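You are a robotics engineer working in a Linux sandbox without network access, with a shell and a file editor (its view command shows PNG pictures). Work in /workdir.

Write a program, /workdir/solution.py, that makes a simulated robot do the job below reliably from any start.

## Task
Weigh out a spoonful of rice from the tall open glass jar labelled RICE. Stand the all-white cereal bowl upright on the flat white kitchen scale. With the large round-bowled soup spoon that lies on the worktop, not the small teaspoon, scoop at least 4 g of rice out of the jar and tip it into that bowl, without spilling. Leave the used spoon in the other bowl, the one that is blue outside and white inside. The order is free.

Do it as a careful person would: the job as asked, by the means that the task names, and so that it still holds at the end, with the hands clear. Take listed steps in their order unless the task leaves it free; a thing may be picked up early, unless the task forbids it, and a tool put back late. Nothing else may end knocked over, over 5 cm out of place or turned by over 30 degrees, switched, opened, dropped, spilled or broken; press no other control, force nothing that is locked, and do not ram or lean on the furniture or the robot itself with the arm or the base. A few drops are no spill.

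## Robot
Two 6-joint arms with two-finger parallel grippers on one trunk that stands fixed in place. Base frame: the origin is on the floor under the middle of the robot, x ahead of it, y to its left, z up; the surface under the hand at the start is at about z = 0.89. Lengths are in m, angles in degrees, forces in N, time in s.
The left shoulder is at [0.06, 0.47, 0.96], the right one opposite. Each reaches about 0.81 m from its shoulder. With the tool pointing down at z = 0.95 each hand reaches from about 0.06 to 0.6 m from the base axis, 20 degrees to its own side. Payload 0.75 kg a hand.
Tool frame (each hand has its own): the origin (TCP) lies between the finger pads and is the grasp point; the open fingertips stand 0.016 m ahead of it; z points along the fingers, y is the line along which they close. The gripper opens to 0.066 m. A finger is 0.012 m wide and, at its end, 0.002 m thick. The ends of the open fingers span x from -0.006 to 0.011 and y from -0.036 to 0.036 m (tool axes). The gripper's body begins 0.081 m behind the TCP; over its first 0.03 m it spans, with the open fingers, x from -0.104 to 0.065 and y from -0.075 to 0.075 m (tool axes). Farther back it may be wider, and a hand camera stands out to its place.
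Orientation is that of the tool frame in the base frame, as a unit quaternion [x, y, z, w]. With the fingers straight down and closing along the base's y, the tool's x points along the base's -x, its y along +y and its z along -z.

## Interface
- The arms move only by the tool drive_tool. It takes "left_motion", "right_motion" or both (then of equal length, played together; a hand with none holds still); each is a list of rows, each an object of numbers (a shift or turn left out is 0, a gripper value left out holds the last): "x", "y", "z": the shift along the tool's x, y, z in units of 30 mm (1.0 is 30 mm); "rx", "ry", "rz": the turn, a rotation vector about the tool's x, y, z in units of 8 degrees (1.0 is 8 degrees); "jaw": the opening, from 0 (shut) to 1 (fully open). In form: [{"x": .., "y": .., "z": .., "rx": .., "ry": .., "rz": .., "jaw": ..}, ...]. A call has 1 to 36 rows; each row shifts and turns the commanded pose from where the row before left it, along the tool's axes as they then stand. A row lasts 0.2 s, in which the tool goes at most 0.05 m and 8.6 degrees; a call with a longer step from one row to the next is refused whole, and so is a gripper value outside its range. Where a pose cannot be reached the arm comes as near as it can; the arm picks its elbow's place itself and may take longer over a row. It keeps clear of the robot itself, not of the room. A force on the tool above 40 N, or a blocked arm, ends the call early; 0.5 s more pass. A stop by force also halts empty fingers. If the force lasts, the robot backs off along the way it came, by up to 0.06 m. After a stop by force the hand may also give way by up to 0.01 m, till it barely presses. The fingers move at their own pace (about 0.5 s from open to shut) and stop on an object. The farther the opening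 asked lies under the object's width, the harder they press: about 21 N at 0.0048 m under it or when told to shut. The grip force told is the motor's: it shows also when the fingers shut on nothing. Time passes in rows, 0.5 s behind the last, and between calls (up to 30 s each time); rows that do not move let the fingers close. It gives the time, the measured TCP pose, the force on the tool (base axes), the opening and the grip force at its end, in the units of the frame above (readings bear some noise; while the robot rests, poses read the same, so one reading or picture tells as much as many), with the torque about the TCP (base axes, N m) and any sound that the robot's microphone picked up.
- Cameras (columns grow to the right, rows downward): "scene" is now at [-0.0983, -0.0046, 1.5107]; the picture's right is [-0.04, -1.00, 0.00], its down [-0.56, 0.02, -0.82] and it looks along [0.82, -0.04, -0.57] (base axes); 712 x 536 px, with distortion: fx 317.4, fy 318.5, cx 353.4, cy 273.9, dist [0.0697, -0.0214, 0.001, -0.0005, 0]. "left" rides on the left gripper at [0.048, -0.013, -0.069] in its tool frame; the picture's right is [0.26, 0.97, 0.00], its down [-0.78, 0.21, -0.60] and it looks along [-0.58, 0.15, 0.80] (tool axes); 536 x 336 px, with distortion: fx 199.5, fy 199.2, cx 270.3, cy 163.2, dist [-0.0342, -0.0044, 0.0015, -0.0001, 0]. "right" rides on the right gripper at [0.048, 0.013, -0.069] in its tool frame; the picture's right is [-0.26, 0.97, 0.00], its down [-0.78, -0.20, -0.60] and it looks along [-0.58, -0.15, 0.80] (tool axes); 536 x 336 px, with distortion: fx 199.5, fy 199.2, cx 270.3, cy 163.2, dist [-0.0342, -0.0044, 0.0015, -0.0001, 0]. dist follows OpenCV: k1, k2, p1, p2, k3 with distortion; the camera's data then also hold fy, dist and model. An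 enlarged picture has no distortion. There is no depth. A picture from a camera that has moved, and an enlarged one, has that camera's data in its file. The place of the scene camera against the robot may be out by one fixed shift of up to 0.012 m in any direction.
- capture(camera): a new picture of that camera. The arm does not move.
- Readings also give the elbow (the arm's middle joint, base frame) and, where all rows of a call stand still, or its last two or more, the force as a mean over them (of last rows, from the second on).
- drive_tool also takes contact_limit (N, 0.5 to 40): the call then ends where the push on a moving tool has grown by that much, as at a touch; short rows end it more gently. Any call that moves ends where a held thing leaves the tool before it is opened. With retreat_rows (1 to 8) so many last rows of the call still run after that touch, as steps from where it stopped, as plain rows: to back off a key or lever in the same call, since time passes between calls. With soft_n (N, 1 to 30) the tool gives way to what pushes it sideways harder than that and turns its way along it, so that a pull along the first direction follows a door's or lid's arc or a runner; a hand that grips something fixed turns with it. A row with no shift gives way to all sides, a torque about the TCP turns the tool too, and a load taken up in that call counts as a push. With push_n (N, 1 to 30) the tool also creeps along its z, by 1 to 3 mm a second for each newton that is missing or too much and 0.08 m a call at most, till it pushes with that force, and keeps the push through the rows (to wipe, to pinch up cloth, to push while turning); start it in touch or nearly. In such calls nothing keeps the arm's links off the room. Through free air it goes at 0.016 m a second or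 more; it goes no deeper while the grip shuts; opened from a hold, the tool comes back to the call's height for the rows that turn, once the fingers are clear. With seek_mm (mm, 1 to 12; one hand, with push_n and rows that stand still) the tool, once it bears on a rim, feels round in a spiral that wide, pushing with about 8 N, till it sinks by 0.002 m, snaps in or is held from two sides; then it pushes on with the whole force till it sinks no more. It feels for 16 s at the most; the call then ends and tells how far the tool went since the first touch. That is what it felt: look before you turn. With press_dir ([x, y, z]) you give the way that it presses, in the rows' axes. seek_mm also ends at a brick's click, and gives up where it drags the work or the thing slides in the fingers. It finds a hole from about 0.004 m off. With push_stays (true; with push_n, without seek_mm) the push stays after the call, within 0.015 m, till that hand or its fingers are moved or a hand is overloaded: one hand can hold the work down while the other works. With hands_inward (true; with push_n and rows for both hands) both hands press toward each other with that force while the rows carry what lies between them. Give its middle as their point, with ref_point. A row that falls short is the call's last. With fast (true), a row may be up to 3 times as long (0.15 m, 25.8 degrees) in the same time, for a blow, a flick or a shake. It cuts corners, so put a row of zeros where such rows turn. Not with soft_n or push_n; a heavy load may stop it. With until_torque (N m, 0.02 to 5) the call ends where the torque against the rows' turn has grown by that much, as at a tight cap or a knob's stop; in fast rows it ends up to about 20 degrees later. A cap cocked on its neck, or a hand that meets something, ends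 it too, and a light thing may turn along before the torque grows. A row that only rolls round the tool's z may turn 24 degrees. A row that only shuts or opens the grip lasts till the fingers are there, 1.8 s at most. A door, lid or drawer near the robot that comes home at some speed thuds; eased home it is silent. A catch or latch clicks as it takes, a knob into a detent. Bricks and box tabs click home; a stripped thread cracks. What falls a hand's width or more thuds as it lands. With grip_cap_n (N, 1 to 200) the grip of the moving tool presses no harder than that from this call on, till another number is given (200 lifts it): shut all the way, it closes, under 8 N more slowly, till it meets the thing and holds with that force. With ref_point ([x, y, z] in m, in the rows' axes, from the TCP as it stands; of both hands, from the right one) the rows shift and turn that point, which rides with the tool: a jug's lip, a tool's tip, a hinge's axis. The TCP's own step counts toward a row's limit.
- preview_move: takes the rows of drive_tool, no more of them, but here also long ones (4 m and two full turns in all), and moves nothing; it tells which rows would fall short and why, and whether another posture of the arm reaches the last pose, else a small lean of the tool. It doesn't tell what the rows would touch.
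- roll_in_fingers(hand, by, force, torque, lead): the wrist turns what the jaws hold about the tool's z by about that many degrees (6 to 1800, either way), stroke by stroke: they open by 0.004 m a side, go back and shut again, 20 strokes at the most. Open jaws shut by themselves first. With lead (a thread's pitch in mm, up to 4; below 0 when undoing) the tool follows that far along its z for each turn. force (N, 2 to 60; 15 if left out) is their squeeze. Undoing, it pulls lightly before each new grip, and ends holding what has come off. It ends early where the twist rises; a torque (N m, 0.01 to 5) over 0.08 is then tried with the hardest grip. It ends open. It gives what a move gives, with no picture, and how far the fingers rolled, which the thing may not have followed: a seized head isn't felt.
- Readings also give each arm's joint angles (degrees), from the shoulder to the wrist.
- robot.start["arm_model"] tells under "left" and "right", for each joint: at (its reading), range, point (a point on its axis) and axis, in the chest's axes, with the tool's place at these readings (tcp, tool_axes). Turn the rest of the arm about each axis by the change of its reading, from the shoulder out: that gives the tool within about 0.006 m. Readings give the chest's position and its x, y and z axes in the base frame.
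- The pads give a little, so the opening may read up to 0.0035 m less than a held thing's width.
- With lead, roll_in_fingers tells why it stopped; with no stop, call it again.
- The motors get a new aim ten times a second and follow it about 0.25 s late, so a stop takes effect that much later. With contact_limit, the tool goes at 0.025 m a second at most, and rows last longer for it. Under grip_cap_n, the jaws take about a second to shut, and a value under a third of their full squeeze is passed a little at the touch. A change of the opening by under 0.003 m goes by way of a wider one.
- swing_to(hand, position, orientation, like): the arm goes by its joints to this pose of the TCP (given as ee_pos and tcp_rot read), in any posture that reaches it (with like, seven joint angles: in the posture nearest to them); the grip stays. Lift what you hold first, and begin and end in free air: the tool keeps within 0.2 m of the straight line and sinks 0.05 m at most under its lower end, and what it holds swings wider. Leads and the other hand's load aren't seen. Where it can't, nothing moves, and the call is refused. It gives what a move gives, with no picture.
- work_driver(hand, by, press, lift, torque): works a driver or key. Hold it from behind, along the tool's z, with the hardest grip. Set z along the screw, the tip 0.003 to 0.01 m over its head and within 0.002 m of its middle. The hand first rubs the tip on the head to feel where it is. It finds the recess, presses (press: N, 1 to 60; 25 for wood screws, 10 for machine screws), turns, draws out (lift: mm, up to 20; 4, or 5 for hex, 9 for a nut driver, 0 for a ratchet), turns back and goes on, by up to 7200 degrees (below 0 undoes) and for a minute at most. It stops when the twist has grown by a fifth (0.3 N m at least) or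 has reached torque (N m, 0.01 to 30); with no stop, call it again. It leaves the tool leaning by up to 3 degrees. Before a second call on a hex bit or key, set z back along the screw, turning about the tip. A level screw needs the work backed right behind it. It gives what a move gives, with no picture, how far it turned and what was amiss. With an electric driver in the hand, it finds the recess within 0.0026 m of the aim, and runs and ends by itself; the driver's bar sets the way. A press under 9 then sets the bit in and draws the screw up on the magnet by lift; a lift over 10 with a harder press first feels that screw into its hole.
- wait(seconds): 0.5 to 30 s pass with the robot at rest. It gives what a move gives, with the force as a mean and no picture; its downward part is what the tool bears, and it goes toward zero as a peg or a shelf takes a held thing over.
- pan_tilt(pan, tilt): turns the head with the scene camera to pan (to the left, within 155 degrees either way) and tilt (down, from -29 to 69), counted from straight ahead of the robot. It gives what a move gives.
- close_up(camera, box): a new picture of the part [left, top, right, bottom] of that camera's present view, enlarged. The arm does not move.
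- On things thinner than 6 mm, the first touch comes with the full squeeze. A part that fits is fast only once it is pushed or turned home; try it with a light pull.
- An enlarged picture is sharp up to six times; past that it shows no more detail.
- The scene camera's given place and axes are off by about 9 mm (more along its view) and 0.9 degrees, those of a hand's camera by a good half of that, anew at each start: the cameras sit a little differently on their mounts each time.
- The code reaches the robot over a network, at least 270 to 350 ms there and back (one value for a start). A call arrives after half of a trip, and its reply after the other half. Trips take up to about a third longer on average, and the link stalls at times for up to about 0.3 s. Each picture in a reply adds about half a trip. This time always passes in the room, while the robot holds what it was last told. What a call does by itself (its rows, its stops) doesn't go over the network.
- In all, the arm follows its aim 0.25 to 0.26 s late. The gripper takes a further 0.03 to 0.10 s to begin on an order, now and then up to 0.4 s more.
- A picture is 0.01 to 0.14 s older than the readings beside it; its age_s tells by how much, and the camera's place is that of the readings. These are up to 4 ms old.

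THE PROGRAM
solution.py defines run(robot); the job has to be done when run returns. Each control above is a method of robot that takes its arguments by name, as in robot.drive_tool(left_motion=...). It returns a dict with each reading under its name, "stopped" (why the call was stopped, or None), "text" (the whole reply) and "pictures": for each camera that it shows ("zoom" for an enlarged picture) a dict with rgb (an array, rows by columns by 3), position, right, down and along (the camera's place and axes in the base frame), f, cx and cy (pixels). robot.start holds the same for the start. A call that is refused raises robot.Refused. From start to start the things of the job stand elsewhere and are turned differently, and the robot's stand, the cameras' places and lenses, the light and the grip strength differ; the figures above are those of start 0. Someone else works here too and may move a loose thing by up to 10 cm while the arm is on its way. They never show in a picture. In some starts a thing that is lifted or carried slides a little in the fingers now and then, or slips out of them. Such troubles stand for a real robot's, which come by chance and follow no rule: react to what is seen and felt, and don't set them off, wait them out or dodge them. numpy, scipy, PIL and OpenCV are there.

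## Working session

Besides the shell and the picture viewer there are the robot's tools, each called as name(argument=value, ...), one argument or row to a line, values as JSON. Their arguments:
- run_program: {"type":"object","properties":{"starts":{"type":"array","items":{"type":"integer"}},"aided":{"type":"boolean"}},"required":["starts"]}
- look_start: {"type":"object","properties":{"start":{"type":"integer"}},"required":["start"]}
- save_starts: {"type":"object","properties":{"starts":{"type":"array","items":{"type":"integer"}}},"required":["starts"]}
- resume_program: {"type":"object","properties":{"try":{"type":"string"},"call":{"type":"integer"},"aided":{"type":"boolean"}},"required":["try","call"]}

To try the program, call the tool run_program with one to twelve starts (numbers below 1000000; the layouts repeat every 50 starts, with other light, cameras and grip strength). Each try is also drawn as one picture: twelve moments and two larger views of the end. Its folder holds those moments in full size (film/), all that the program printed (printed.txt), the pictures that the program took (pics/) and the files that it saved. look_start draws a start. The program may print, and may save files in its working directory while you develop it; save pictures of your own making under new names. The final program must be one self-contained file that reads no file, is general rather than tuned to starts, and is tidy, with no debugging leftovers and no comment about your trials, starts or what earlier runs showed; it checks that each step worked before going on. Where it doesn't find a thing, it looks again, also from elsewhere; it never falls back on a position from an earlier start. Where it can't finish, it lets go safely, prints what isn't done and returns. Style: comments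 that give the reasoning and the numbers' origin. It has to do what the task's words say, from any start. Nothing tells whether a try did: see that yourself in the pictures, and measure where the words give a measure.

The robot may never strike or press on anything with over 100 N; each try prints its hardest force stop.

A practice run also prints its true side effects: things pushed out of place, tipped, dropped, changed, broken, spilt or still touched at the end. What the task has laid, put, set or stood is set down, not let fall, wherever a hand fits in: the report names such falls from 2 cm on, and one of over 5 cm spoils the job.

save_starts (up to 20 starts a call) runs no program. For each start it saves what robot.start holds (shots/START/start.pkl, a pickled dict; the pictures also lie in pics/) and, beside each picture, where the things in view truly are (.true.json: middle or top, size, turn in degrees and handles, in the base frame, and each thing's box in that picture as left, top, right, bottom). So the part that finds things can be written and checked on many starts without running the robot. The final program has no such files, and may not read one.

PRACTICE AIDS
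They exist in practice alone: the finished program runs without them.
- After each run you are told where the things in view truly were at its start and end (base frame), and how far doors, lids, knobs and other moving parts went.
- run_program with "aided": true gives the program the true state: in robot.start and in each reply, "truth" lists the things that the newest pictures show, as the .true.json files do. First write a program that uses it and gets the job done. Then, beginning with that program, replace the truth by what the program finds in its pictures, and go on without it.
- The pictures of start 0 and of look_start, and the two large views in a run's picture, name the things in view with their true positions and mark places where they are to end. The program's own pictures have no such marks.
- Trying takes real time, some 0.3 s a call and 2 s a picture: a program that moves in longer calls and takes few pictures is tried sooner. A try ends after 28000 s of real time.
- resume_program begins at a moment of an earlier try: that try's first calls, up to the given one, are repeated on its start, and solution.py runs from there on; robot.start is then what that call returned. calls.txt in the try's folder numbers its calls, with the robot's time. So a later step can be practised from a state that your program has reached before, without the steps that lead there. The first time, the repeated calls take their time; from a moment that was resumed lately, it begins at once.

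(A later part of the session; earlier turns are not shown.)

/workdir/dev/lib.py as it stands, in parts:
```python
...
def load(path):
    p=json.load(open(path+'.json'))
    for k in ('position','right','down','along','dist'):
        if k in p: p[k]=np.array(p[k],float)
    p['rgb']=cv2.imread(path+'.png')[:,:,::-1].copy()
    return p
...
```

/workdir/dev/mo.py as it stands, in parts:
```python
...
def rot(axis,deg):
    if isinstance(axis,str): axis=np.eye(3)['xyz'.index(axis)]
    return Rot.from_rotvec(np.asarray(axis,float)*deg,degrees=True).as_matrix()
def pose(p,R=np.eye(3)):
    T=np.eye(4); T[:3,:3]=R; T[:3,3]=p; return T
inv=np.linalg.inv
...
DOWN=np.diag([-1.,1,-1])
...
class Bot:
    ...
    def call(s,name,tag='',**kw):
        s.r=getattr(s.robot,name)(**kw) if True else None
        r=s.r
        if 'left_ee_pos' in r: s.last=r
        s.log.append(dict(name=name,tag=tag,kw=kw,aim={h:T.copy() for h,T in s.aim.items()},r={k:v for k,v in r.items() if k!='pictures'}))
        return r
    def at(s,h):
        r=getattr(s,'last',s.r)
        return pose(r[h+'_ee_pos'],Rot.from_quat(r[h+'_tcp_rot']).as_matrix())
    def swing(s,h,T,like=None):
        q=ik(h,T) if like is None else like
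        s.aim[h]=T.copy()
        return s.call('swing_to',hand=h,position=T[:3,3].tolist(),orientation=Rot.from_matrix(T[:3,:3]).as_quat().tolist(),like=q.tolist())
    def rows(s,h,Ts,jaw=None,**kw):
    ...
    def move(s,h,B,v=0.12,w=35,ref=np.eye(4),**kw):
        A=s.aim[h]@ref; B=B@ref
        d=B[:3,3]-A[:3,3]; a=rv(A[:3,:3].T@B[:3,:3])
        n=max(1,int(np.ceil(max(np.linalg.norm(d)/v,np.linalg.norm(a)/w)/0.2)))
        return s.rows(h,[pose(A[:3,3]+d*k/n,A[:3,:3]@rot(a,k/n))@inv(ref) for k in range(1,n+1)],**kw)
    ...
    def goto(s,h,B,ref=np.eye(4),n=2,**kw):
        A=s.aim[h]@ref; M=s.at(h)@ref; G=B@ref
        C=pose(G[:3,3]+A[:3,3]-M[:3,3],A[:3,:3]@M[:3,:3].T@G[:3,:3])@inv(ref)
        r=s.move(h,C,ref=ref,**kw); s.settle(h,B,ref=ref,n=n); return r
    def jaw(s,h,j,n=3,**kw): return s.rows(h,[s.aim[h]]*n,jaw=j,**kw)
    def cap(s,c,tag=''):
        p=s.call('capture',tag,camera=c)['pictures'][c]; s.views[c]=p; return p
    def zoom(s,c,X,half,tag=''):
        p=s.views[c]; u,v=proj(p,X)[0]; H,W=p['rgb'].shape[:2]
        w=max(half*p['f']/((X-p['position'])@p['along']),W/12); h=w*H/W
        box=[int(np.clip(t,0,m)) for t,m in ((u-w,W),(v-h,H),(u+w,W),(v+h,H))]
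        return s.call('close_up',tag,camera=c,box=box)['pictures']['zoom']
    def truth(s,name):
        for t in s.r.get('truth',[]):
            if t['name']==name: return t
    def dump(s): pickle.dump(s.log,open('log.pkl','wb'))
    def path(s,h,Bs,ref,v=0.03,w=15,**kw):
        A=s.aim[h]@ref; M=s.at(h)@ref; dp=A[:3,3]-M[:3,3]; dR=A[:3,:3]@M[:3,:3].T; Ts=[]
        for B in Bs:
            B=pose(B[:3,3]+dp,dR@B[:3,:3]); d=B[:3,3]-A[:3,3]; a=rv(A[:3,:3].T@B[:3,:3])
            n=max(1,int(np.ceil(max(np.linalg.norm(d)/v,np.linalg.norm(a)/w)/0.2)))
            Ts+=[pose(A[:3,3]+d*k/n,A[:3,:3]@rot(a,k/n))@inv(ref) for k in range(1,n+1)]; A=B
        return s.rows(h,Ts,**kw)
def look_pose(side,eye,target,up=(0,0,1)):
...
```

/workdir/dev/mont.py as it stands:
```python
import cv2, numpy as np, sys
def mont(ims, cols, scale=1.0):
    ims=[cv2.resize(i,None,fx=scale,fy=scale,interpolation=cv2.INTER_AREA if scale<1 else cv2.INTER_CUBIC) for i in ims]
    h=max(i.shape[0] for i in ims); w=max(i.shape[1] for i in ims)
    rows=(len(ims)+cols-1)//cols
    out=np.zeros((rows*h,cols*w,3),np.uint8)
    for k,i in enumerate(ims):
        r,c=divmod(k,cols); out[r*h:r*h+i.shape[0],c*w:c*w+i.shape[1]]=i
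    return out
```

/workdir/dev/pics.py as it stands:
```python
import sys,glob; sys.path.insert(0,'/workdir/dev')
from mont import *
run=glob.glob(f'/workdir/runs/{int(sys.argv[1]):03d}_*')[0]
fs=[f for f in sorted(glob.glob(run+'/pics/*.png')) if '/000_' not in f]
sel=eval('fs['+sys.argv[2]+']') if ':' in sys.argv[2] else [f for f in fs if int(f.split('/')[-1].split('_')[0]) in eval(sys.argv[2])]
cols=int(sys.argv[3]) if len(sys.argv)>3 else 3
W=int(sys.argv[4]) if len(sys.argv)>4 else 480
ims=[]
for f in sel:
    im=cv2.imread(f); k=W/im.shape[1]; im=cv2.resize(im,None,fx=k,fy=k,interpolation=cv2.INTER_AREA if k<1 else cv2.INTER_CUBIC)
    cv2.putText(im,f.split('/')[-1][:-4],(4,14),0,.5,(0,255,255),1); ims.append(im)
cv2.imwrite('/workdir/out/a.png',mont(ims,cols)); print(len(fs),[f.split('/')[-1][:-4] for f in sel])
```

run_program(
  starts=[4],
  aided=true,
)

```text
start 4: the program ran to its end; ended at 76 s after 57 calls; force stops 0; side effects: none; picture: runs/008_start4/film.png
truly, at the start (base frame, m): cereal bowl middle [0.529, -0.287, 0.921], turned 93.0 degrees; kitchen scale pan top [0.428, -0.02, 0.908], turned -90.0 degrees; soup spoon middle [0.48, 0.35, 0.899], turned -90.0 degrees; rice jar middle [0.346, 0.192, 0.969], turned 175.0 degrees; cereal bowl middle [0.603, 0.221, 0.921], turned 86.0 degrees; kitchen scale tare button middle [0.324, -0.075, 0.909], slid to -0.0 (shut 0.0, open 0.002); kitchen scale middle [0.41, -0.02, 0.899], turned -90.0 degrees
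truly, at the end (base frame, m): cereal bowl middle [0.436, -0.014, 0.939], turned 129.0 degrees; kitchen scale pan top [0.428, -0.02, 0.908], turned -90.0 degrees; soup spoon middle [0.48, 0.369, 0.899], turned -89.0 degrees; rice jar middle [0.346, 0.192, 0.969], turned 175.0 degrees; cereal bowl middle [0.603, 0.221, 0.921], turned 86.0 degrees; kitchen scale tare button middle [0.324, -0.075, 0.909], slid to -0.0 (shut 0.0, open 0.002); kitchen scale middle [0.41, -0.02, 0.899], turned -90.0 degrees
truly, parts that move: kitchen scale tare button slides from 0 (shut) to 2 (open) mm: -0 at the start, -0 to -0 on the way, -0 at the end; cutlery drawer slides from 0 (shut) to 420 (open) mm: 0 at the start, 0 to 0 on the way, 0 at the end; cloth drawer slides from 0 (shut) to 420 (open) mm: 0 at the start, 0 to 0 on the way, 0 at the end
e': 'cereal bowl', 'centre': [0.529, -0.291, 0.968], 'size': [0.13, 0.128, 0.062], 'yaw': 89.0, 'tilt': 2, 'foot_top_z': [0.935, 1.001]} [ 0.4695 -0.3103  0.9889]
{'name': 'cereal bowl', 'centre': [0.433, -0.017, 0.976], 'size': [0.13, 0.128, 0.062], 'yaw': 118.0, 'tilt': 2, 'foot_top_z': [0.942, 1.01]}
STOP stopped in row 4 (right hand): the force on the tool changed by as much as was asked; the commanded pose now lies on the row's line, as far along as the tool got
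[0.0007 0.0007 0.0282] {'name': 'cereal bowl', 'centre': [0.433, -0.017, 0.974], 'size': [0.13, 0.128, 0.062], 'yaw': 118.0, 'tilt': 2, 'foot_top_z': [0.94, 1.008]}
ik [  -7.271    22.1387    0.       99.7237   44.4816   71.3149 -117.2066]
STOP stopped in row 15 (left hand): the force on the tool changed by as much as was asked; the commanded pose now lies on the row's line, as far along as the tool got
rel [-0.0027  0.0003 -0.0062]
0.009 27.1 [0.4761, 0.3905, 0.902] [-3.6, -2.4, -0.1]
{'name': 'soup spoon', 'centre': [0.485, 0.35, 0.899], 'size': [0.177, 0.045, 0.018], 'yaw': -89.0, 'tilt': 3, 'foot_top_z': [0.889, 0.91], 'handles': [[0.484, 0.375, 0.899]]}
{'name': 'soup spoon', 'centre': [0.481, 0.35, 0.916], 'size': [0.177, 0.045, 0.018], 'yaw': -90.0, 'tilt': 1, 'foot_top_z': [0.906, 0.927], 'handles': [[0.481, 0.374, 0.916]]}
STOP stopped in row 9 (left hand): the held thing left the tool; the commanded pose is now the measured one
0 0 err [-0.001   0.0014  0.0008] aim-at [0.0002 0.0017 0.0093] [0.48, 0.369, 0.899] [[0.48, 0.394, 0.899]] -89.0 17 [0.883, 0.916] pred [0.28   0.1933 1.0828] [80.5, -14.4, 0.0, 110.2, -42.0, 78.5, 88.0]
0 40 err [ 0.0005  0.0003 -0.0001] aim-at [ 0.0001 -0.0019  0.0062] [0.48, 0.369, 0.899] [[0.48, 0.394, 0.899]] -89.0 17 [0.883, 0.916] pred [0.293  0.1926 1.1254] [54.4, -0.7, 0.0, 72.7, -0.7, 106.3, 55.1]
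-44.18734840574626 0 err [-0.0004 -0.0003  0.0011] aim-at [-0.0006  0.001   0.0069] [0.48, 0.369, 0.899] [[0.48, 0.394, 0.899]] -89.0 17 [0.883, 0.916] pred [0.299  0.2369 1.0828] [44.7, -38.6, 0.0, 128.2, 0.8, 48.3, 1.1]
-44.18734840574626 20 err [-0.0001  0.0013  0.0003] aim-at [ 0.001  -0.0039  0.0065] [0.48, 0.369, 0.899] [[0.48, 0.394, 0.899]] -89.0 17 [0.883, 0.916] pred [0.3006 0.2373 1.105 ] [44.2, -24.9, 0.0, 105.3, 1.0, 77.7, 1.0]
-44.18734840574626 40 err [ 0.0001 -0.0023  0.0019] aim-at [0.0014 0.0008 0.0034] [0.48, 0.369, 0.899] [[0.48, 0.394, 0.899]] -89.0 17 [0.883, 0.916] pred [0.3078 0.2271 1.1273] [44.6, -6.4, 0.0, 78.9, 1.0, 105.8, 1.8]
```

```bash
cd /workdir; head -8 runs/008_start4/printed.txt | cut -c1-260; cat runs/008_start4/calls.txt | tr '\n' ';' | cut -c1-1500; python3 dev/pics.py 8 1:13
```

```text
[ 21.3153   8.5519   0.     103.677    0.      49.7712 -90.    ] [ 50.7245  21.6673   0.      80.7294   0.      59.6033 -90.    ]
0.0096 26.8 [-5.1, -2.8, 1.3]
{'name': 'cereal bowl', 'centre': [0.529, -0.291, 0.968], 'size': [0.13, 0.128, 0.062], 'yaw': 89.0, 'tilt': 2, 'foot_top_z': [0.935, 1.001]} [ 0.4695 -0.3103  0.9889]
{'name': 'cereal bowl', 'centre': [0.433, -0.017, 0.976], 'size': [0.13, 0.128, 0.062], 'yaw': 118.0, 'tilt': 2, 'foot_top_z': [0.942, 1.01]}
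STOP stopped in row 4 (right hand): the force on the tool changed by as much as was asked; the commanded pose now lies on the row's line, as far along as the tool got
[0.0007 0.0007 0.0282] {'name': 'cereal bowl', 'centre': [0.433, -0.017, 0.974], 'size': [0.13, 0.128, 0.062], 'yaw': 118.0, 'tilt': 2, 'foot_top_z': [0.94, 1.008]}
ik [  -7.271    22.1387    0.       99.7237   44.4816   71.3149 -117.2066]
STOP stopped in row 15 (left hand): the force on the tool changed by as much as was asked; the commanded pose now lies on the row's line, as far along as the tool got
1 2.4 s swing_to;2 3.9 s pan_tilt;3 4.3 s capture;4 7.5 s swing_to;5 7.9 s capture;6 9.3 s drive_tool;7 10.6 s drive_tool;8 11.0 s capture;9 12.9 s drive_tool;10 14.1 s drive_tool;11 14.4 s capture;12 16.3 s drive_tool;13 16.7 s capture;14 17.2 s close_up;15 19.5 s drive_tool;16 19.9 s close_up;17 23.4 s drive_tool;18 24.9 s drive_tool;19 25.2 s close_up;20 27.2 s drive_tool;21 28.9 s drive_tool;22 31.2 s drive_tool;23 32.8 s swing_to;24 34.0 s drive_tool;25 34.5 s capture;26 35.0 s close_up;27 37.3 s swing_to;28 39.4 s drive_tool;29 40.5 s drive_tool;30 41.7 s drive_tool;31 42.0 s capture;32 46.0 s drive_tool;33 46.6 s capture;34 47.1 s close_up;35 49.0 s drive_tool;36 50.7 s drive_tool;37 53.2 s drive_tool;38 56.6 s swing_to;39 57.8 s drive_tool;40 58.2 s close_up;41 58.8 s close_up;42 61.1 s drive_tool;43 62.2 s drive_tool;44 62.6 s close_up;45 63.2 s close_up;46 66.3 s drive_tool;47 67.5 s drive_tool;48 67.8 s close_up;49 68.4 s close_up;50 70.1 s drive_tool;51 71.2 s drive_tool;52 71.6 s close_up;53 72.1 s close_up;54 73.8 s drive_tool;55 74.9 s drive_tool;56 75.2 s close_up;57 75.8 s close_up;
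23 ['005_right', '009_right', '012_right', '015_right', '016_zoom', '018_zoom', '022_zoom', '029_right', '031_zoom', '037_left', '040_left', '041_zoom']
```

View /workdir/out/a.png

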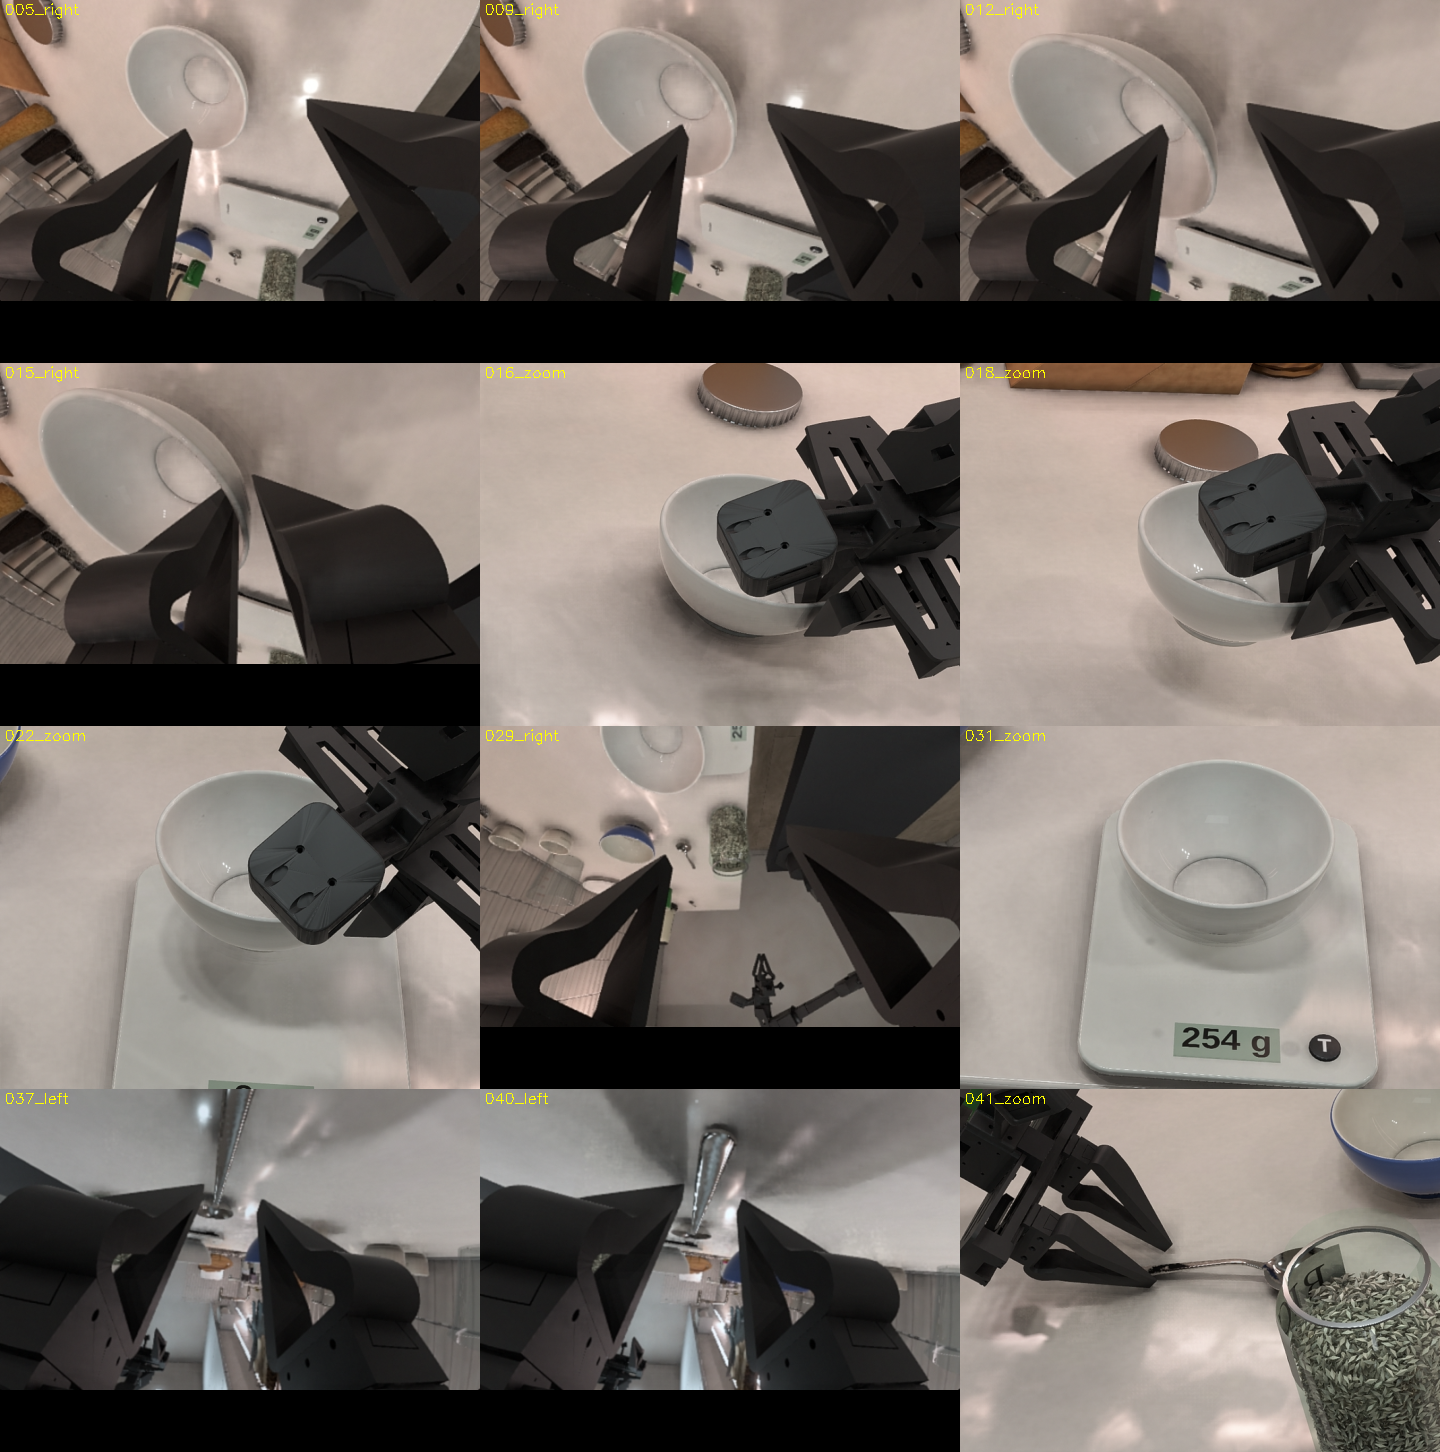

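```bash
cd /workdir; cat > solution.py <<'EOF'
import sys; sys.path.insert(0,'/workdir/dev')
from mo import *
def run(robot):
    b=Bot(robot)
    L=pickle.load(open('/workdir/runs/008_start4/log.pkl','rb'))
    b.aim=L[35]['aim']; print(L[35]['name'],L[35]['kw'], list(robot.start['pictures']))
    b.cap('scene')
    for i in range(8):
        r=b.move('left',pose([0,0,0.02])@b.aim['left'],v=0.1)
        t=b.truth('soup spoon'); print(r['t'],r['left_ee_pos'],r['left_finger_gap'],r['left_finger_force'],t['centre'],t['yaw'],t['tilt'],t['handles'])
        if i in(0,3,7): b.zoom('scene',b.at('left')[:3,3],0.08)
EOF
```

```text
(no output)
```

resume_program(
  try="008_start4",
  call=36,
  aided=true,
)

```text
start 4: the program ran to its end; ended at 61 s after 12 calls; force stops 0; side effects: none; picture: runs/009_start4/film.png
truly, at the start (base frame, m): cereal bowl middle [0.529, -0.287, 0.921], turned 93.0 degrees; kitchen scale pan top [0.428, -0.02, 0.908], turned -90.0 degrees; soup spoon middle [0.48, 0.35, 0.899], turned -90.0 degrees; rice jar middle [0.346, 0.192, 0.969], turned 175.0 degrees; cereal bowl middle [0.603, 0.221, 0.921], turned 86.0 degrees; kitchen scale tare button middle [0.324, -0.075, 0.909], slid to -0.0 (shut 0.0, open 0.002); kitchen scale middle [0.41, -0.02, 0.899], turned -90.0 degrees
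truly, at the end (base frame, m): cereal bowl middle [0.435, -0.014, 0.939], turned 117.0 degrees; kitchen scale pan top [0.428, -0.02, 0.908], turned -90.0 degrees; soup spoon middle [0.483, 0.363, 0.899], turned -90.0 degrees; rice jar middle [0.346, 0.192, 0.969], turned 175.0 degrees; cereal bowl middle [0.603, 0.221, 0.921], turned 86.0 degrees; kitchen scale tare button middle [0.324, -0.075, 0.909], slid to -0.0 (shut 0.0, open 0.002); kitchen scale middle [0.41, -0.02, 0.899], turned -90.0 degrees; mug middle [0.66, 0.602, 0.937], turned -90.0 degrees; cutlery drawer middle [0.551, 0.378, 0.75], slid to 0.0 (shut 0.0, open 0.42); tumbler middle [0.76, 0.52, 0.936], turned -90.0 degrees; sesame pinch pot middle [0.81, 0.21, 0.913], turned -90.0 degrees; measuring jug middle [0.9, 0.35, 0.962], turned 90.0 degrees
truly, parts that move: kitchen scale tare button slides from 0 (shut) to 2 (open) mm: -0 at the start, -0 to -0 on the way, -0 at the end; cutlery drawer slides from 0 (shut) to 420 (open) mm: 0 at the start, 0 to 0 on the way, 0 at the end; cloth drawer slides from 0 (shut) to 420 (open) mm: 0 at the start, 0 to 0 on the way, 0 at the end
drive_tool {'left_motion': [{'x': -0.16756738384147338, 'y': -0.004314645201404973, 'z': -0.18547925951251099, 'rx': 1.0120887889511046e-17, 'ry': 4.367784311506084e-16, 'rz': -1.8688338963536114e-18}, {'x': -0.16756738384147893, 'y': -0.004314645201404973, 'z': -0.1854792595125184, 'rx': 1.0120887889511046e-17, 'ry': 4.367784311506084e-16, 'rz': -1.8688338963536114e-18}, {'x': -0.1675673838414808, 'y': -0.004314645201404973, 'z': -0.1854792595125184, 'rx': 1.0120887889511046e-17, 'ry': 4.367784311506084e-16, 'rz': -1.8688338963536114e-18}, {'x': -0.16756738384147893, 'y': -0.004314645201404973, 'z': -0.1854792595125147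, 'rx': 1.0120887889511046e-17, 'ry': 4.367784311506084e-16, 'rz': -1.8688338963536114e-18}]} []
50.7 [0.4746, 0.3908, 0.9399] 0.009 27.4 [0.482, 0.349, 0.938] -90.0 2 [[0.482, 0.374, 0.938]]
52.6 [0.4755, 0.3909, 0.9598] 0.0 21.2 [0.483, 0.362, 0.901] -90.0 3 [[0.483, 0.387, 0.901]]
STOP stopped in row 2 (left hand): the held thing left the tool; the commanded pose is now the measured one
53.6 [0.4765, 0.3912, 0.9641] 0.0 22.2 [0.483, 0.363, 0.899] -90.0 4 [[0.483, 0.388, 0.899]]
54.7 [0.4758, 0.3912, 0.971] 0.0 20.8 [0.483, 0.363, 0.899] -90.0 4 [[0.483, 0.388, 0.899]]
56.6 [0.4768, 0.3913, 0.987] 0.0 21.5 [0.483, 0.363, 0.899] -90.0 4 [[0.483, 0.388, 0.899]]
57.8 [0.4771, 0.3914, 1.0069] 0.0 21.4 [0.483, 0.363, 0.899] -90.0 4 [[0.483, 0.388, 0.899]]
59.1 [0.479, 0.3915, 1.0264] 0.0 20.8 [0.483, 0.363, 0.899] -90.0 4 [[0.483, 0.388, 0.899]]
60.4 [0.4805, 0.3915, 1.0456] 0.0 21.1 [0.483, 0.363, 0.899] -90.0 4 [[0.483, 0.388, 0.899]]
```

```bash
cd /workdir; python3 dev/pics.py 9 1:3 2 712
```

```text
4 ['047_zoom', '052_zoom']
```

View /workdir/out/a.png

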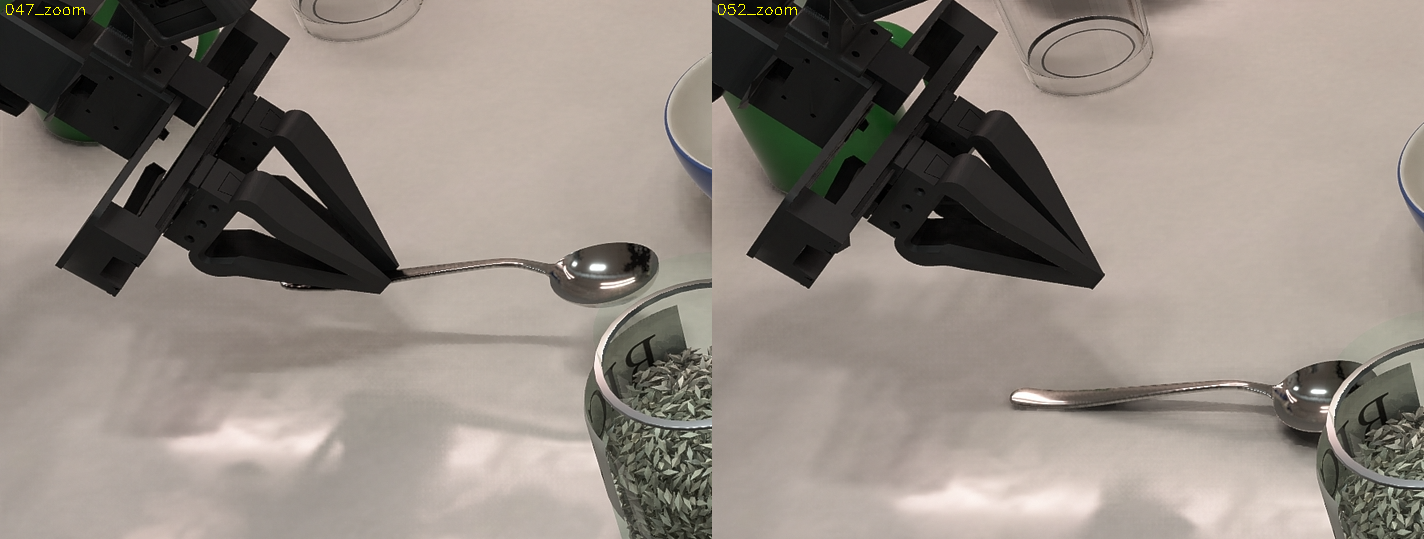

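```bash
cd /workdir; python3 - <<'EOF'
s=open('runs/008_start4/solution.py').read()
s=s.replace("r=b.move('right',pose([0,0,-0.045])@b.aim['right'],v=0.012,contact_limit=5)","r=b.goto('right',pose([0,0,-0.001])@B@Gb,v=0.03,n=1)")
s=s.replace("    b.aim['right']=b.at('right')\n","")
a=s.index("    yaw=sp['yaw']"); e=s.index("    az=azi(jar-[.06,.47,0])")
body=s[a:e]
body="    for attempt in range(3):\n        b.cap('scene'); sp=b.truth('soup spoon')\n"+''.join('    '+l+'\n' for l in body.splitlines())+"        b.aim['left']=b.at('left')+0*b.aim['left'] if b.r['stopped'] else b.aim['left']\n        if b.r['left_finger_gap']>0.003: break\n"
s=s[:a]+body+s[e:]
s=s.replace("b.goto('left',pose([0,0,0.02])@S@G,jaw=0.5); b.cap('left')","b.goto('left',pose([0,0,0.02])@S@G,jaw=0.5)").replace("b.cap('left'); b.zoom('scene',c,0.15)","pass")
s=s.replace("; b.cap('right')\n","\n").replace("; b.cap('right'); b.zoom('scene',W,0.1)","").replace("; b.zoom('scene',W+[0,0,.05],0.1)","").replace("; b.zoom('scene',pan+[0,0,.05],0.12)","")
open('solution.py','w').write(s)
EOF
```

```text
(no output)
```

run_program(
  starts=[4],
  aided=true,
)

```text
start 4: the program ran to its end; ended at 100 s after 66 calls; force stops 0; side effects: none; picture: runs/010_start4/film.png
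truly, at the start (base frame, m): cereal bowl middle [0.529, -0.287, 0.921], turned 93.0 degrees; kitchen scale pan top [0.428, -0.02, 0.908], turned -90.0 degrees; soup spoon middle [0.48, 0.35, 0.899], turned -90.0 degrees; rice jar middle [0.346, 0.192, 0.969], turned 175.0 degrees; cereal bowl middle [0.603, 0.221, 0.921], turned 86.0 degrees; kitchen scale tare button middle [0.324, -0.075, 0.909], slid to -0.0 (shut 0.0, open 0.002); kitchen scale middle [0.41, -0.02, 0.899], turned -90.0 degrees
truly, at the end (base frame, m): cereal bowl middle [0.545, -0.202, 0.921], turned 95.0 degrees; kitchen scale pan top [0.428, -0.02, 0.908], turned -90.0 degrees; soup spoon middle [0.48, 0.35, 0.899], turned -90.0 degrees; rice jar middle [0.346, 0.192, 0.969], turned 175.0 degrees; cereal bowl middle [0.603, 0.221, 0.921], turned 86.0 degrees; kitchen scale tare button middle [0.324, -0.075, 0.909], slid to -0.0 (shut 0.0, open 0.002); kitchen scale middle [0.41, -0.02, 0.899], turned -90.0 degrees
truly, parts that move: kitchen scale tare button slides from 0 (shut) to 2 (open) mm: -0 at the start, -0 to -0 on the way, -0 at the end; cutlery drawer slides from 0 (shut) to 420 (open) mm: 0 at the start, 0 to 0 on the way, 0 at the end; cloth drawer slides from 0 (shut) to 420 (open) mm: 0 at the start, 0 to 0 on the way, 0 at the end
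0.018], 'yaw': -90.0, 'tilt': 0, 'foot_top_z': [0.89, 0.908], 'handles': [[0.48, 0.375, 0.899]]}
ik [  -7.271    22.1387    0.       99.7237   44.4816   71.3149 -117.2066]
STOP stopped in row 7 (left hand): the force on the tool changed by as much as was asked; the commanded pose now lies on the row's line, as far along as the tool got
rel [0.0049 0.0009 0.0127]
0.0002 21.1 [0.4843, 0.3903, 0.9215] [-1.4, -2.3, -1.4]
{'name': 'soup spoon', 'centre': [0.48, 0.35, 0.899], 'size': [0.177, 0.045, 0.018], 'yaw': -90.0, 'tilt': 0, 'foot_top_z': [0.89, 0.908], 'handles': [[0.48, 0.375, 0.899]]}
{'name': 'soup spoon', 'centre': [0.48, 0.35, 0.899], 'size': [0.177, 0.045, 0.018], 'yaw': -90.0, 'tilt': 0, 'foot_top_z': [0.89, 0.908], 'handles': [[0.48, 0.375, 0.899]]}
ik [  -7.271    22.1387    0.       99.7237   44.4816   71.3149 -117.2066]
STOP stopped in row 6 (left hand): the force on the tool changed by as much as was asked; the commanded pose now lies on the row's line, as far along as the tool got
rel [ 0.0022 -0.0019  0.0134]
0.0 20.9 [0.4821, 0.3883, 0.9214] [-2.3, 0.1, -1.9]
{'name': 'soup spoon', 'centre': [0.48, 0.35, 0.899], 'size': [0.177, 0.045, 0.018], 'yaw': -90.0, 'tilt': 0, 'foot_top_z': [0.89, 0.908], 'handles': [[0.48, 0.375, 0.899]]}
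{'name': 'soup spoon', 'centre': [0.48, 0.35, 0.899], 'size': [0.177, 0.045, 0.018], 'yaw': -90.0, 'tilt': 0, 'foot_top_z': [0.89, 0.908], 'handles': [[0.48, 0.375, 0.899]]}
0 0 err [-0.0005 -0.0008  0.0013] aim-at [0.0001 0.0038 0.0087] [0.48, 0.35, 0.899] [[0.48, 0.375, 0.899]] -90.0 0 [0.89, 0.908] pred [0.2805 0.1912 1.0833] [80.1, -14.9, 0.0, 107.1, -41.9, 81.6, 83.9]
0 40 err [ 0.0017  0.0005 -0.0009] aim-at [ 0.0011 -0.0014  0.0037] [0.48, 0.35, 0.899] [[0.48, 0.375, 0.899]] -90.0 0 [0.89, 0.908] pred [0.2943 0.1925 1.1246] [52.1, 1.5, 0.0, 67.4, -1.2, 109.7, 51.6]
-44.18734840574626 0 err [ 0.      0.0009 -0.0002] aim-at [0.0003 0.0005 0.008 ] [0.48, 0.35, 0.899] [[0.48, 0.375, 0.899]] -90.0 0 [0.89, 0.908] pred [0.2996 0.2383 1.0814] [42.6, -38.3, 0.0, 124.8, 1.9, 51.2, -2.7]
-44.18734840574626 20 err [-0.0008  0.0002 -0.0003] aim-at [ 0.0027 -0.0016  0.0065] [0.48, 0.35, 0.899] [[0.48, 0.375, 0.899]] -90.0 0 [0.89, 0.908] pred [0.3    0.2361 1.1047] [43.6, -22.6, 0.0, 100.2, 0.5, 80.6, -0.7]
-44.18734840574626 40 err [ 0.0012 -0.0017  0.0016] aim-at [0.0006 0.0013 0.0035] [0.48, 0.35, 0.899] [[0.48, 0.375, 0.899]] -90.0 0 [0.89, 0.908] pred [0.3088 0.2278 1.1267] [43.6, -3.1, 0.0, 72.5, 0.5, 108.3, -0.6]
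```

```bash
cd /workdir; head -12 runs/010_start4/printed.txt | cut -c1-260
```

```text
[ 21.3153   8.5519   0.     103.677    0.      49.7712 -90.    ] [ 50.7245  21.6673   0.      80.7294   0.      59.6033 -90.    ]
0.0 20.2 [3.7, 1.0, 6.3]
{'name': 'cereal bowl', 'centre': [0.545, -0.202, 0.921], 'size': [0.13, 0.128, 0.062], 'yaw': 95.0, 'tilt': 0, 'foot_top_z': [0.89, 0.952]} [ 0.4702 -0.3094  0.9941]
{'name': 'cereal bowl', 'centre': [0.545, -0.202, 0.921], 'size': [0.13, 0.128, 0.062], 'yaw': 95.0, 'tilt': 0, 'foot_top_z': [0.89, 0.952]}
[-0.001  -0.0003 -0.0049] {'name': 'cereal bowl', 'centre': [0.545, -0.202, 0.921], 'size': [0.13, 0.128, 0.062], 'yaw': 95.0, 'tilt': 0, 'foot_top_z': [0.89, 0.952]}
ik [  -7.271    22.1387    0.       99.7237   44.4816   71.3149 -117.2066]
STOP stopped in row 5 (left hand): the force on the tool changed by as much as was asked; the commanded pose now lies on the row's line, as far along as the tool got
rel [-0.0002  0.0002  0.0118]
0.0 21.7 [0.4779, 0.3904, 0.9207] [-9.1, -2.7, -2.6]
{'name': 'soup spoon', 'centre': [0.48, 0.35, 0.899], 'size': [0.177, 0.045, 0.018], 'yaw': -90.0, 'tilt': 0, 'foot_top_z': [0.89, 0.908], 'handles': [[0.48, 0.375, 0.899]]}
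{'name': 'soup spoon', 'centre': [0.48, 0.35, 0.899], 'size': [0.177, 0.045, 0.018], 'yaw': -90.0, 'tilt': 0, 'foot_top_z': [0.89, 0.908], 'handles': [[0.48, 0.375, 0.899]]}
ik [  -7.271    22.1387    0.       99.7237   44.4816   71.3149 -117.2066]
```

```bash
cd /workdir; cat > solution.py <<'EOF'
import sys; sys.path.insert(0,'/workdir/dev')
from mo import *
def run(robot):
    b=Bot(robot)
    try: go(b)
    finally: b.dump()
def azi(v): return np.degrees(np.arctan2(v[1],v[0]))
def white(b):
    W=np.array([t['centre'] for t in b.r['truth'] if t['name']=='cereal bowl' and t['centre'][1]<0.1][0]); return W+[0,0,.031]
def press(b,h,n,rows,jaw=None):
    p=b.at(h)[:3,3]; A=b.aim[h].copy()
    r=b.rows(h,[A]*rows,jaw=jaw,push_n=n,press_dir=(A[:3,:3].T@[0,0,-1]).tolist())
    b.aim[h][:3,3]+=b.at(h)[:3,3]-p
    print('press',b.at(h)[:3,3]-p,r[h+'_ft_force'],r['text'].split('\n')[-1]); return r
def go(b):
    b.swing('left',pose([.25,.55,1.2],DOWN))
    b.call('pan_tilt',pan=5,tilt=45); b.cap('scene')
    pan=np.array(b.truth('kitchen scale pan')['top'])
    sh=np.array([.06,-.47,0])
    Gb=pose([-0.060,0,-0.008],rot('y',-18)@rot('z',90)@DOWN)
    B=pose(pan+[0,0,0.062],rot('z',azi(pan-sh)))
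    for attempt in range(3):
        W=white(b); A=pose(W,rot('z',azi(W-sh)))
        b.swing('right',A@Gb@pose([0,0,-0.1]))
        b.goto('right',A@Gb@pose([0,0,-0.04]),jaw=0.7,n=1)
        if np.linalg.norm(white(b)-W)>0.005: print('moved'); continue
        b.goto('right',A@Gb,v=0.05,n=1)
        r=b.jaw('right',0); print(r['right_finger_gap'],r['right_finger_force'],r['right_ft_force'])
        b.move('right',pose([0,0,0.07])@b.aim['right'],v=0.06)
        if b.r['right_finger_gap']>0.003: break
    b.goto('right',pose([0,0,0.015])@B@Gb,n=1); print(white(b))
    press(b,'right',2,10); print(white(b)); b.zoom('scene',pan,0.14)
    b.jaw('right',0.5); b.move('right',b.aim['right']@pose([0,0,-0.08]),v=0.06)
    jar=np.array(b.truth('rice jar')['centre']); jar[2]=1.048
    b.swing('right',look_pose('right',jar+[0.0,-0.33,0.17],jar)); b.jaw('right',1,n=1); b.cap('right'); b.zoom('scene',pan,0.12)
    for attempt in range(4):
        b.cap('scene'); sp=b.truth('soup spoon')
        yaw=sp['yaw']; c=np.array(sp['centre']); c[2]=0.89
        S=pose(c,rot('z',yaw))          # spoon frame on the table
        tau=42
        Rg=rot('y',-tau)@DOWN
        G=pose(np.array([-0.035,0,0.001])-Rg@np.array([0.008,0,0.016]),Rg)
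        b.swing('left',pose([0,0,0.16])@S@G)
        b.goto('left',pose([0,0,0.015])@S@G,jaw=0.5)
        if np.linalg.norm(np.array(b.truth('soup spoon')['centre'][:2])-c[:2])>0.005: print('moved'); continue
        press(b,'left',2,10)
        print('rel',(b.at('left')[:3,3]-(S@G)[:3,3]))
        r=press(b,'left',2,5,jaw=0); print(r['left_finger_gap'],r['left_finger_force'],r['left_ee_pos'],r['left_ft_force'])
        print(b.truth('soup spoon'))
        H=inv(b.at('left'))@S@pose([0.065,0,0.015])   # spoon bowl in tool
        b.move('left',pose([0,0,0.03])@b.aim['left'],v=0.05); print(b.truth('soup spoon'))
        b.move('left',pose([0,0,0.2])@b.aim['left'])
        if b.r['stopped']: b.aim['left']=b.at('left')
        if b.r['left_finger_gap']>0.003: break
    az=azi(jar-[.06,.47,0])
    b.swing('left',pose(jar+[0,0,0.09],rot('z',0))@inv(H))
    for az,pit in ((0,0),(0,40),(az,0),(az,20),(az,40)):
        B=pose(jar+[0,0,0.04],rot('z',az)@rot('y',pit))
        b.goto('left',B@inv(H),ref=H,n=1)
        b.zoom('scene',jar+[0,0,.04],0.1,'hold');b.zoom('right',jar+[0,0,.04],0.12)
        t=b.truth('soup spoon'); M=b.at('left')@H
        print(round(az),pit,t['centre'],t['handles'],t['yaw'],t['tilt'],t['foot_top_z'],'pred',(M@[-0.065,0,-0.006,1])[:3])
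    pickle.dump(dict(aim=b.aim,H=H,jar=jar,pan=pan,views=b.views),open('state.pkl','wb'))
EOF
```

```text
(no output)
```

run_program(
  starts=[4],
  aided=true,
)

```text
start 4: the program ran to its end; ended at 120 s after 75 calls; force stops 0; side effects: none; picture: runs/011_start4/film.png
truly, at the start (base frame, m): cereal bowl middle [0.529, -0.287, 0.921], turned 93.0 degrees; kitchen scale pan top [0.428, -0.02, 0.908], turned -90.0 degrees; soup spoon middle [0.48, 0.35, 0.899], turned -90.0 degrees; rice jar middle [0.346, 0.192, 0.969], turned 175.0 degrees; cereal bowl middle [0.603, 0.221, 0.921], turned 86.0 degrees; kitchen scale tare button middle [0.324, -0.075, 0.909], slid to -0.0 (shut 0.0, open 0.002); kitchen scale middle [0.41, -0.02, 0.899], turned -90.0 degrees
truly, at the end (base frame, m): cereal bowl middle [0.435, -0.011, 0.939], turned 118.0 degrees; kitchen scale pan top [0.428, -0.02, 0.908], turned -90.0 degrees; soup spoon middle [0.479, 0.35, 0.899], turned -90.0 degrees; rice jar middle [0.346, 0.192, 0.969], turned 175.0 degrees; cereal bowl middle [0.603, 0.221, 0.921], turned 86.0 degrees; kitchen scale tare button middle [0.324, -0.075, 0.909], slid to -0.0 (shut 0.0, open 0.002); kitchen scale middle [0.41, -0.02, 0.899], turned -90.0 degrees
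truly, parts that move: kitchen scale tare button slides from 0 (shut) to 2 (open) mm: -0 at the start, -0 to -0 on the way, -0 at the end; cutlery drawer slides from 0 (shut) to 420 (open) mm: 0 at the start, 0 to 0 on the way, 0 at the end; cloth drawer slides from 0 (shut) to 420 (open) mm: 0 at the start, 0 to 0 on the way, 0 at the end
': 0, 'foot_top_z': [0.89, 0.908], 'handles': [[0.48, 0.375, 0.899]]}
{'name': 'soup spoon', 'centre': [0.479, 0.35, 0.899], 'size': [0.177, 0.045, 0.018], 'yaw': -90.0, 'tilt': 4, 'foot_top_z': [0.888, 0.91], 'handles': [[0.479, 0.375, 0.899]]}
press [ 0.0032  0.0008 -0.0088] [3.5, 2.2, 6.6] head pan, tilt: [5.0, 45.1]
rel [0.0034 0.0011 0.0052]
press [ 0.     -0.001  -0.0065] [2.2, 0.8, 6.5] head pan, tilt: [5.0, 45.1]
0.0002 22.0 [0.4824, 0.3899, 0.9069] [2.2, 0.8, 6.5]
{'name': 'soup spoon', 'centre': [0.479, 0.35, 0.899], 'size': [0.177, 0.045, 0.018], 'yaw': -90.0, 'tilt': 4, 'foot_top_z': [0.888, 0.91], 'handles': [[0.479, 0.375, 0.899]]}
{'name': 'soup spoon', 'centre': [0.479, 0.35, 0.899], 'size': [0.177, 0.045, 0.018], 'yaw': -90.0, 'tilt': 4, 'foot_top_z': [0.888, 0.91], 'handles': [[0.479, 0.375, 0.899]]}
press [ 0.0029  0.0003 -0.0088] [2.3, 0.4, 6.1] head pan, tilt: [5.0, 45.1]
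rel [0.0033 0.0003 0.0066]
press [-0.0006 -0.0007 -0.0057] [4.5, 1.4, 6.5] head pan, tilt: [5.0, 45.1]
0.0 21.1 [0.4817, 0.3894, 0.9091] [4.5, 1.4, 6.5]
{'name': 'soup spoon', 'centre': [0.479, 0.35, 0.899], 'size': [0.177, 0.045, 0.018], 'yaw': -90.0, 'tilt': 4, 'foot_top_z': [0.888, 0.91], 'handles': [[0.479, 0.375, 0.899]]}
{'name': 'soup spoon', 'centre': [0.479, 0.35, 0.899], 'size': [0.177, 0.045, 0.018], 'yaw': -90.0, 'tilt': 4, 'foot_top_z': [0.888, 0.91], 'handles': [[0.479, 0.375, 0.899]]}
press [ 0.0028  0.     -0.0073] [-0.5, 1.7, 5.6] head pan, tilt: [5.0, 45.1]
rel [0.0031 0.     0.0055]
press [ 0.0002 -0.0005 -0.0056] [3.6, 1.6, 6.3] head pan, tilt: [5.0, 45.1]
0.0002 21.2 [0.4823, 0.3893, 0.9081] [3.6, 1.6, 6.3]
{'name': 'soup spoon', 'centre': [0.479, 0.35, 0.899], 'size': [0.177, 0.045, 0.018], 'yaw': -90.0, 'tilt': 4, 'foot_top_z': [0.888, 0.91], 'handles': [[0.479, 0.375, 0.899]]}
{'name': 'soup spoon', 'centre': [0.479, 0.35, 0.899], 'size': [0.177, 0.045, 0.018], 'yaw': -90.0, 'tilt': 4, 'foot_top_z': [0.888, 0.91], 'handles': [[0.479, 0.375, 0.899]]}
0 0 [0.479, 0.35, 0.899] [[0.479, 0.375, 0.899]] -90.0 4 [0.888, 0.91] pred [0.2801 0.1911 1.0828]
0 40 [0.479, 0.35, 0.899] [[0.479, 0.375, 0.899]] -90.0 4 [0.888, 0.91] pred [0.2932 0.1923 1.1249]
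-44 0 [0.479, 0.35, 0.899] [[0.479, 0.375, 0.899]] -90.0 4 [0.888, 0.91] pred [0.3006 0.2373 1.0822]
-44 20 [0.479, 0.35, 0.899] [[0.479, 0.375, 0.899]] -90.0 4 [0.888, 0.91] pred [0.3015 0.236  1.1042]
-44 40 [0.479, 0.35, 0.899] [[0.479, 0.375, 0.899]] -90.0 4 [0.888, 0.91] pred [0.3074 0.2283 1.1249]
```

```bash
cd /workdir; head -8 runs/011_start4/printed.txt | cut -c1-200; python3 - <<'EOF'
import pickle
L=pickle.load(open('runs/011_start4/log.pkl','rb'))
print([(i+1,l['name']) for i,l in enumerate(L[:30])])
s=open('solution.py').read()
n=[i for i,l in enumerate(L) if l['name']=='capture' and l['kw']['camera']=='right'][0]
print(n+1)
a=s.index("    b.swing('left',pose([.25,.55,1.2],DOWN))"); e=s.index("    for attempt in range(4):")
s=s[:a]+f"""    L=pickle.load(open('/workdir/runs/011_start4/log.pkl','rb')); b.aim=L[{n}]['aim']
    b.cap('right'); b.cap('scene'); pan=np.array(b.truth('kitchen scale pan')['top']); jar=np.array(b.truth('rice jar')['centre']); jar[2]=1.048
"""+s[e:]
s=s.replace("        press(b,'left',2,10)\n","""        for k in range(5):
            z=b.at('left')[2,3]; press(b,'left',4,10)
            if z-b.at('left')[2,3]<0.002: break
""").replace("r=press(b,'left',2,5,jaw=0)","r=b.jaw('left',0)").replace(",r['text'].split('\\n')[-1]","")
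open('solution.py','w').write(s)
EOF
```

```text
0.0092 27.1 [1.6, 1.5, 6.7]
[ 0.433 -0.015  0.984]
press [ 0.0015  0.0025 -0.0136] [5.0, 7.4, 10.0] head pan, tilt: [5.0, 45.1]
[ 0.434 -0.012  0.971]
press [ 0.0023  0.     -0.0068] [3.5, 1.8, 5.8] head pan, tilt: [5.0, 45.1]
rel [ 0.001  -0.0008  0.0043]
press [ 0.001   0.0007 -0.0054] [4.4, 0.4, 5.6] head pan, tilt: [5.0, 45.1]
0.0 21.1 [0.482, 0.3897, 0.9071] [4.4, 0.4, 5.6]
[(1, 'swing_to'), (2, 'pan_tilt'), (3, 'capture'), (4, 'swing_to'), (5, 'drive_tool'), (6, 'drive_tool'), (7, 'drive_tool'), (8, 'drive_tool'), (9, 'drive_tool'), (10, 'drive_tool'), (11, 'drive_tool'), (12, 'drive_tool'), (13, 'close_up'), (14, 'drive_tool'), (15, 'drive_tool'), (16, 'swing_to'), (17, 'drive_tool'), (18, 'capture'), (19, 'close_up'), (20, 'capture'), (21, 'swing_to'), (22, 'drive_tool'), (23, 'drive_tool'), (24, 'drive_tool'), (25, 'drive_tool'), (26, 'drive_tool'), (27, 'drive_tool'), (28, 'drive_tool'), (29, 'capture'), (30, 'swing_to')]
18
```

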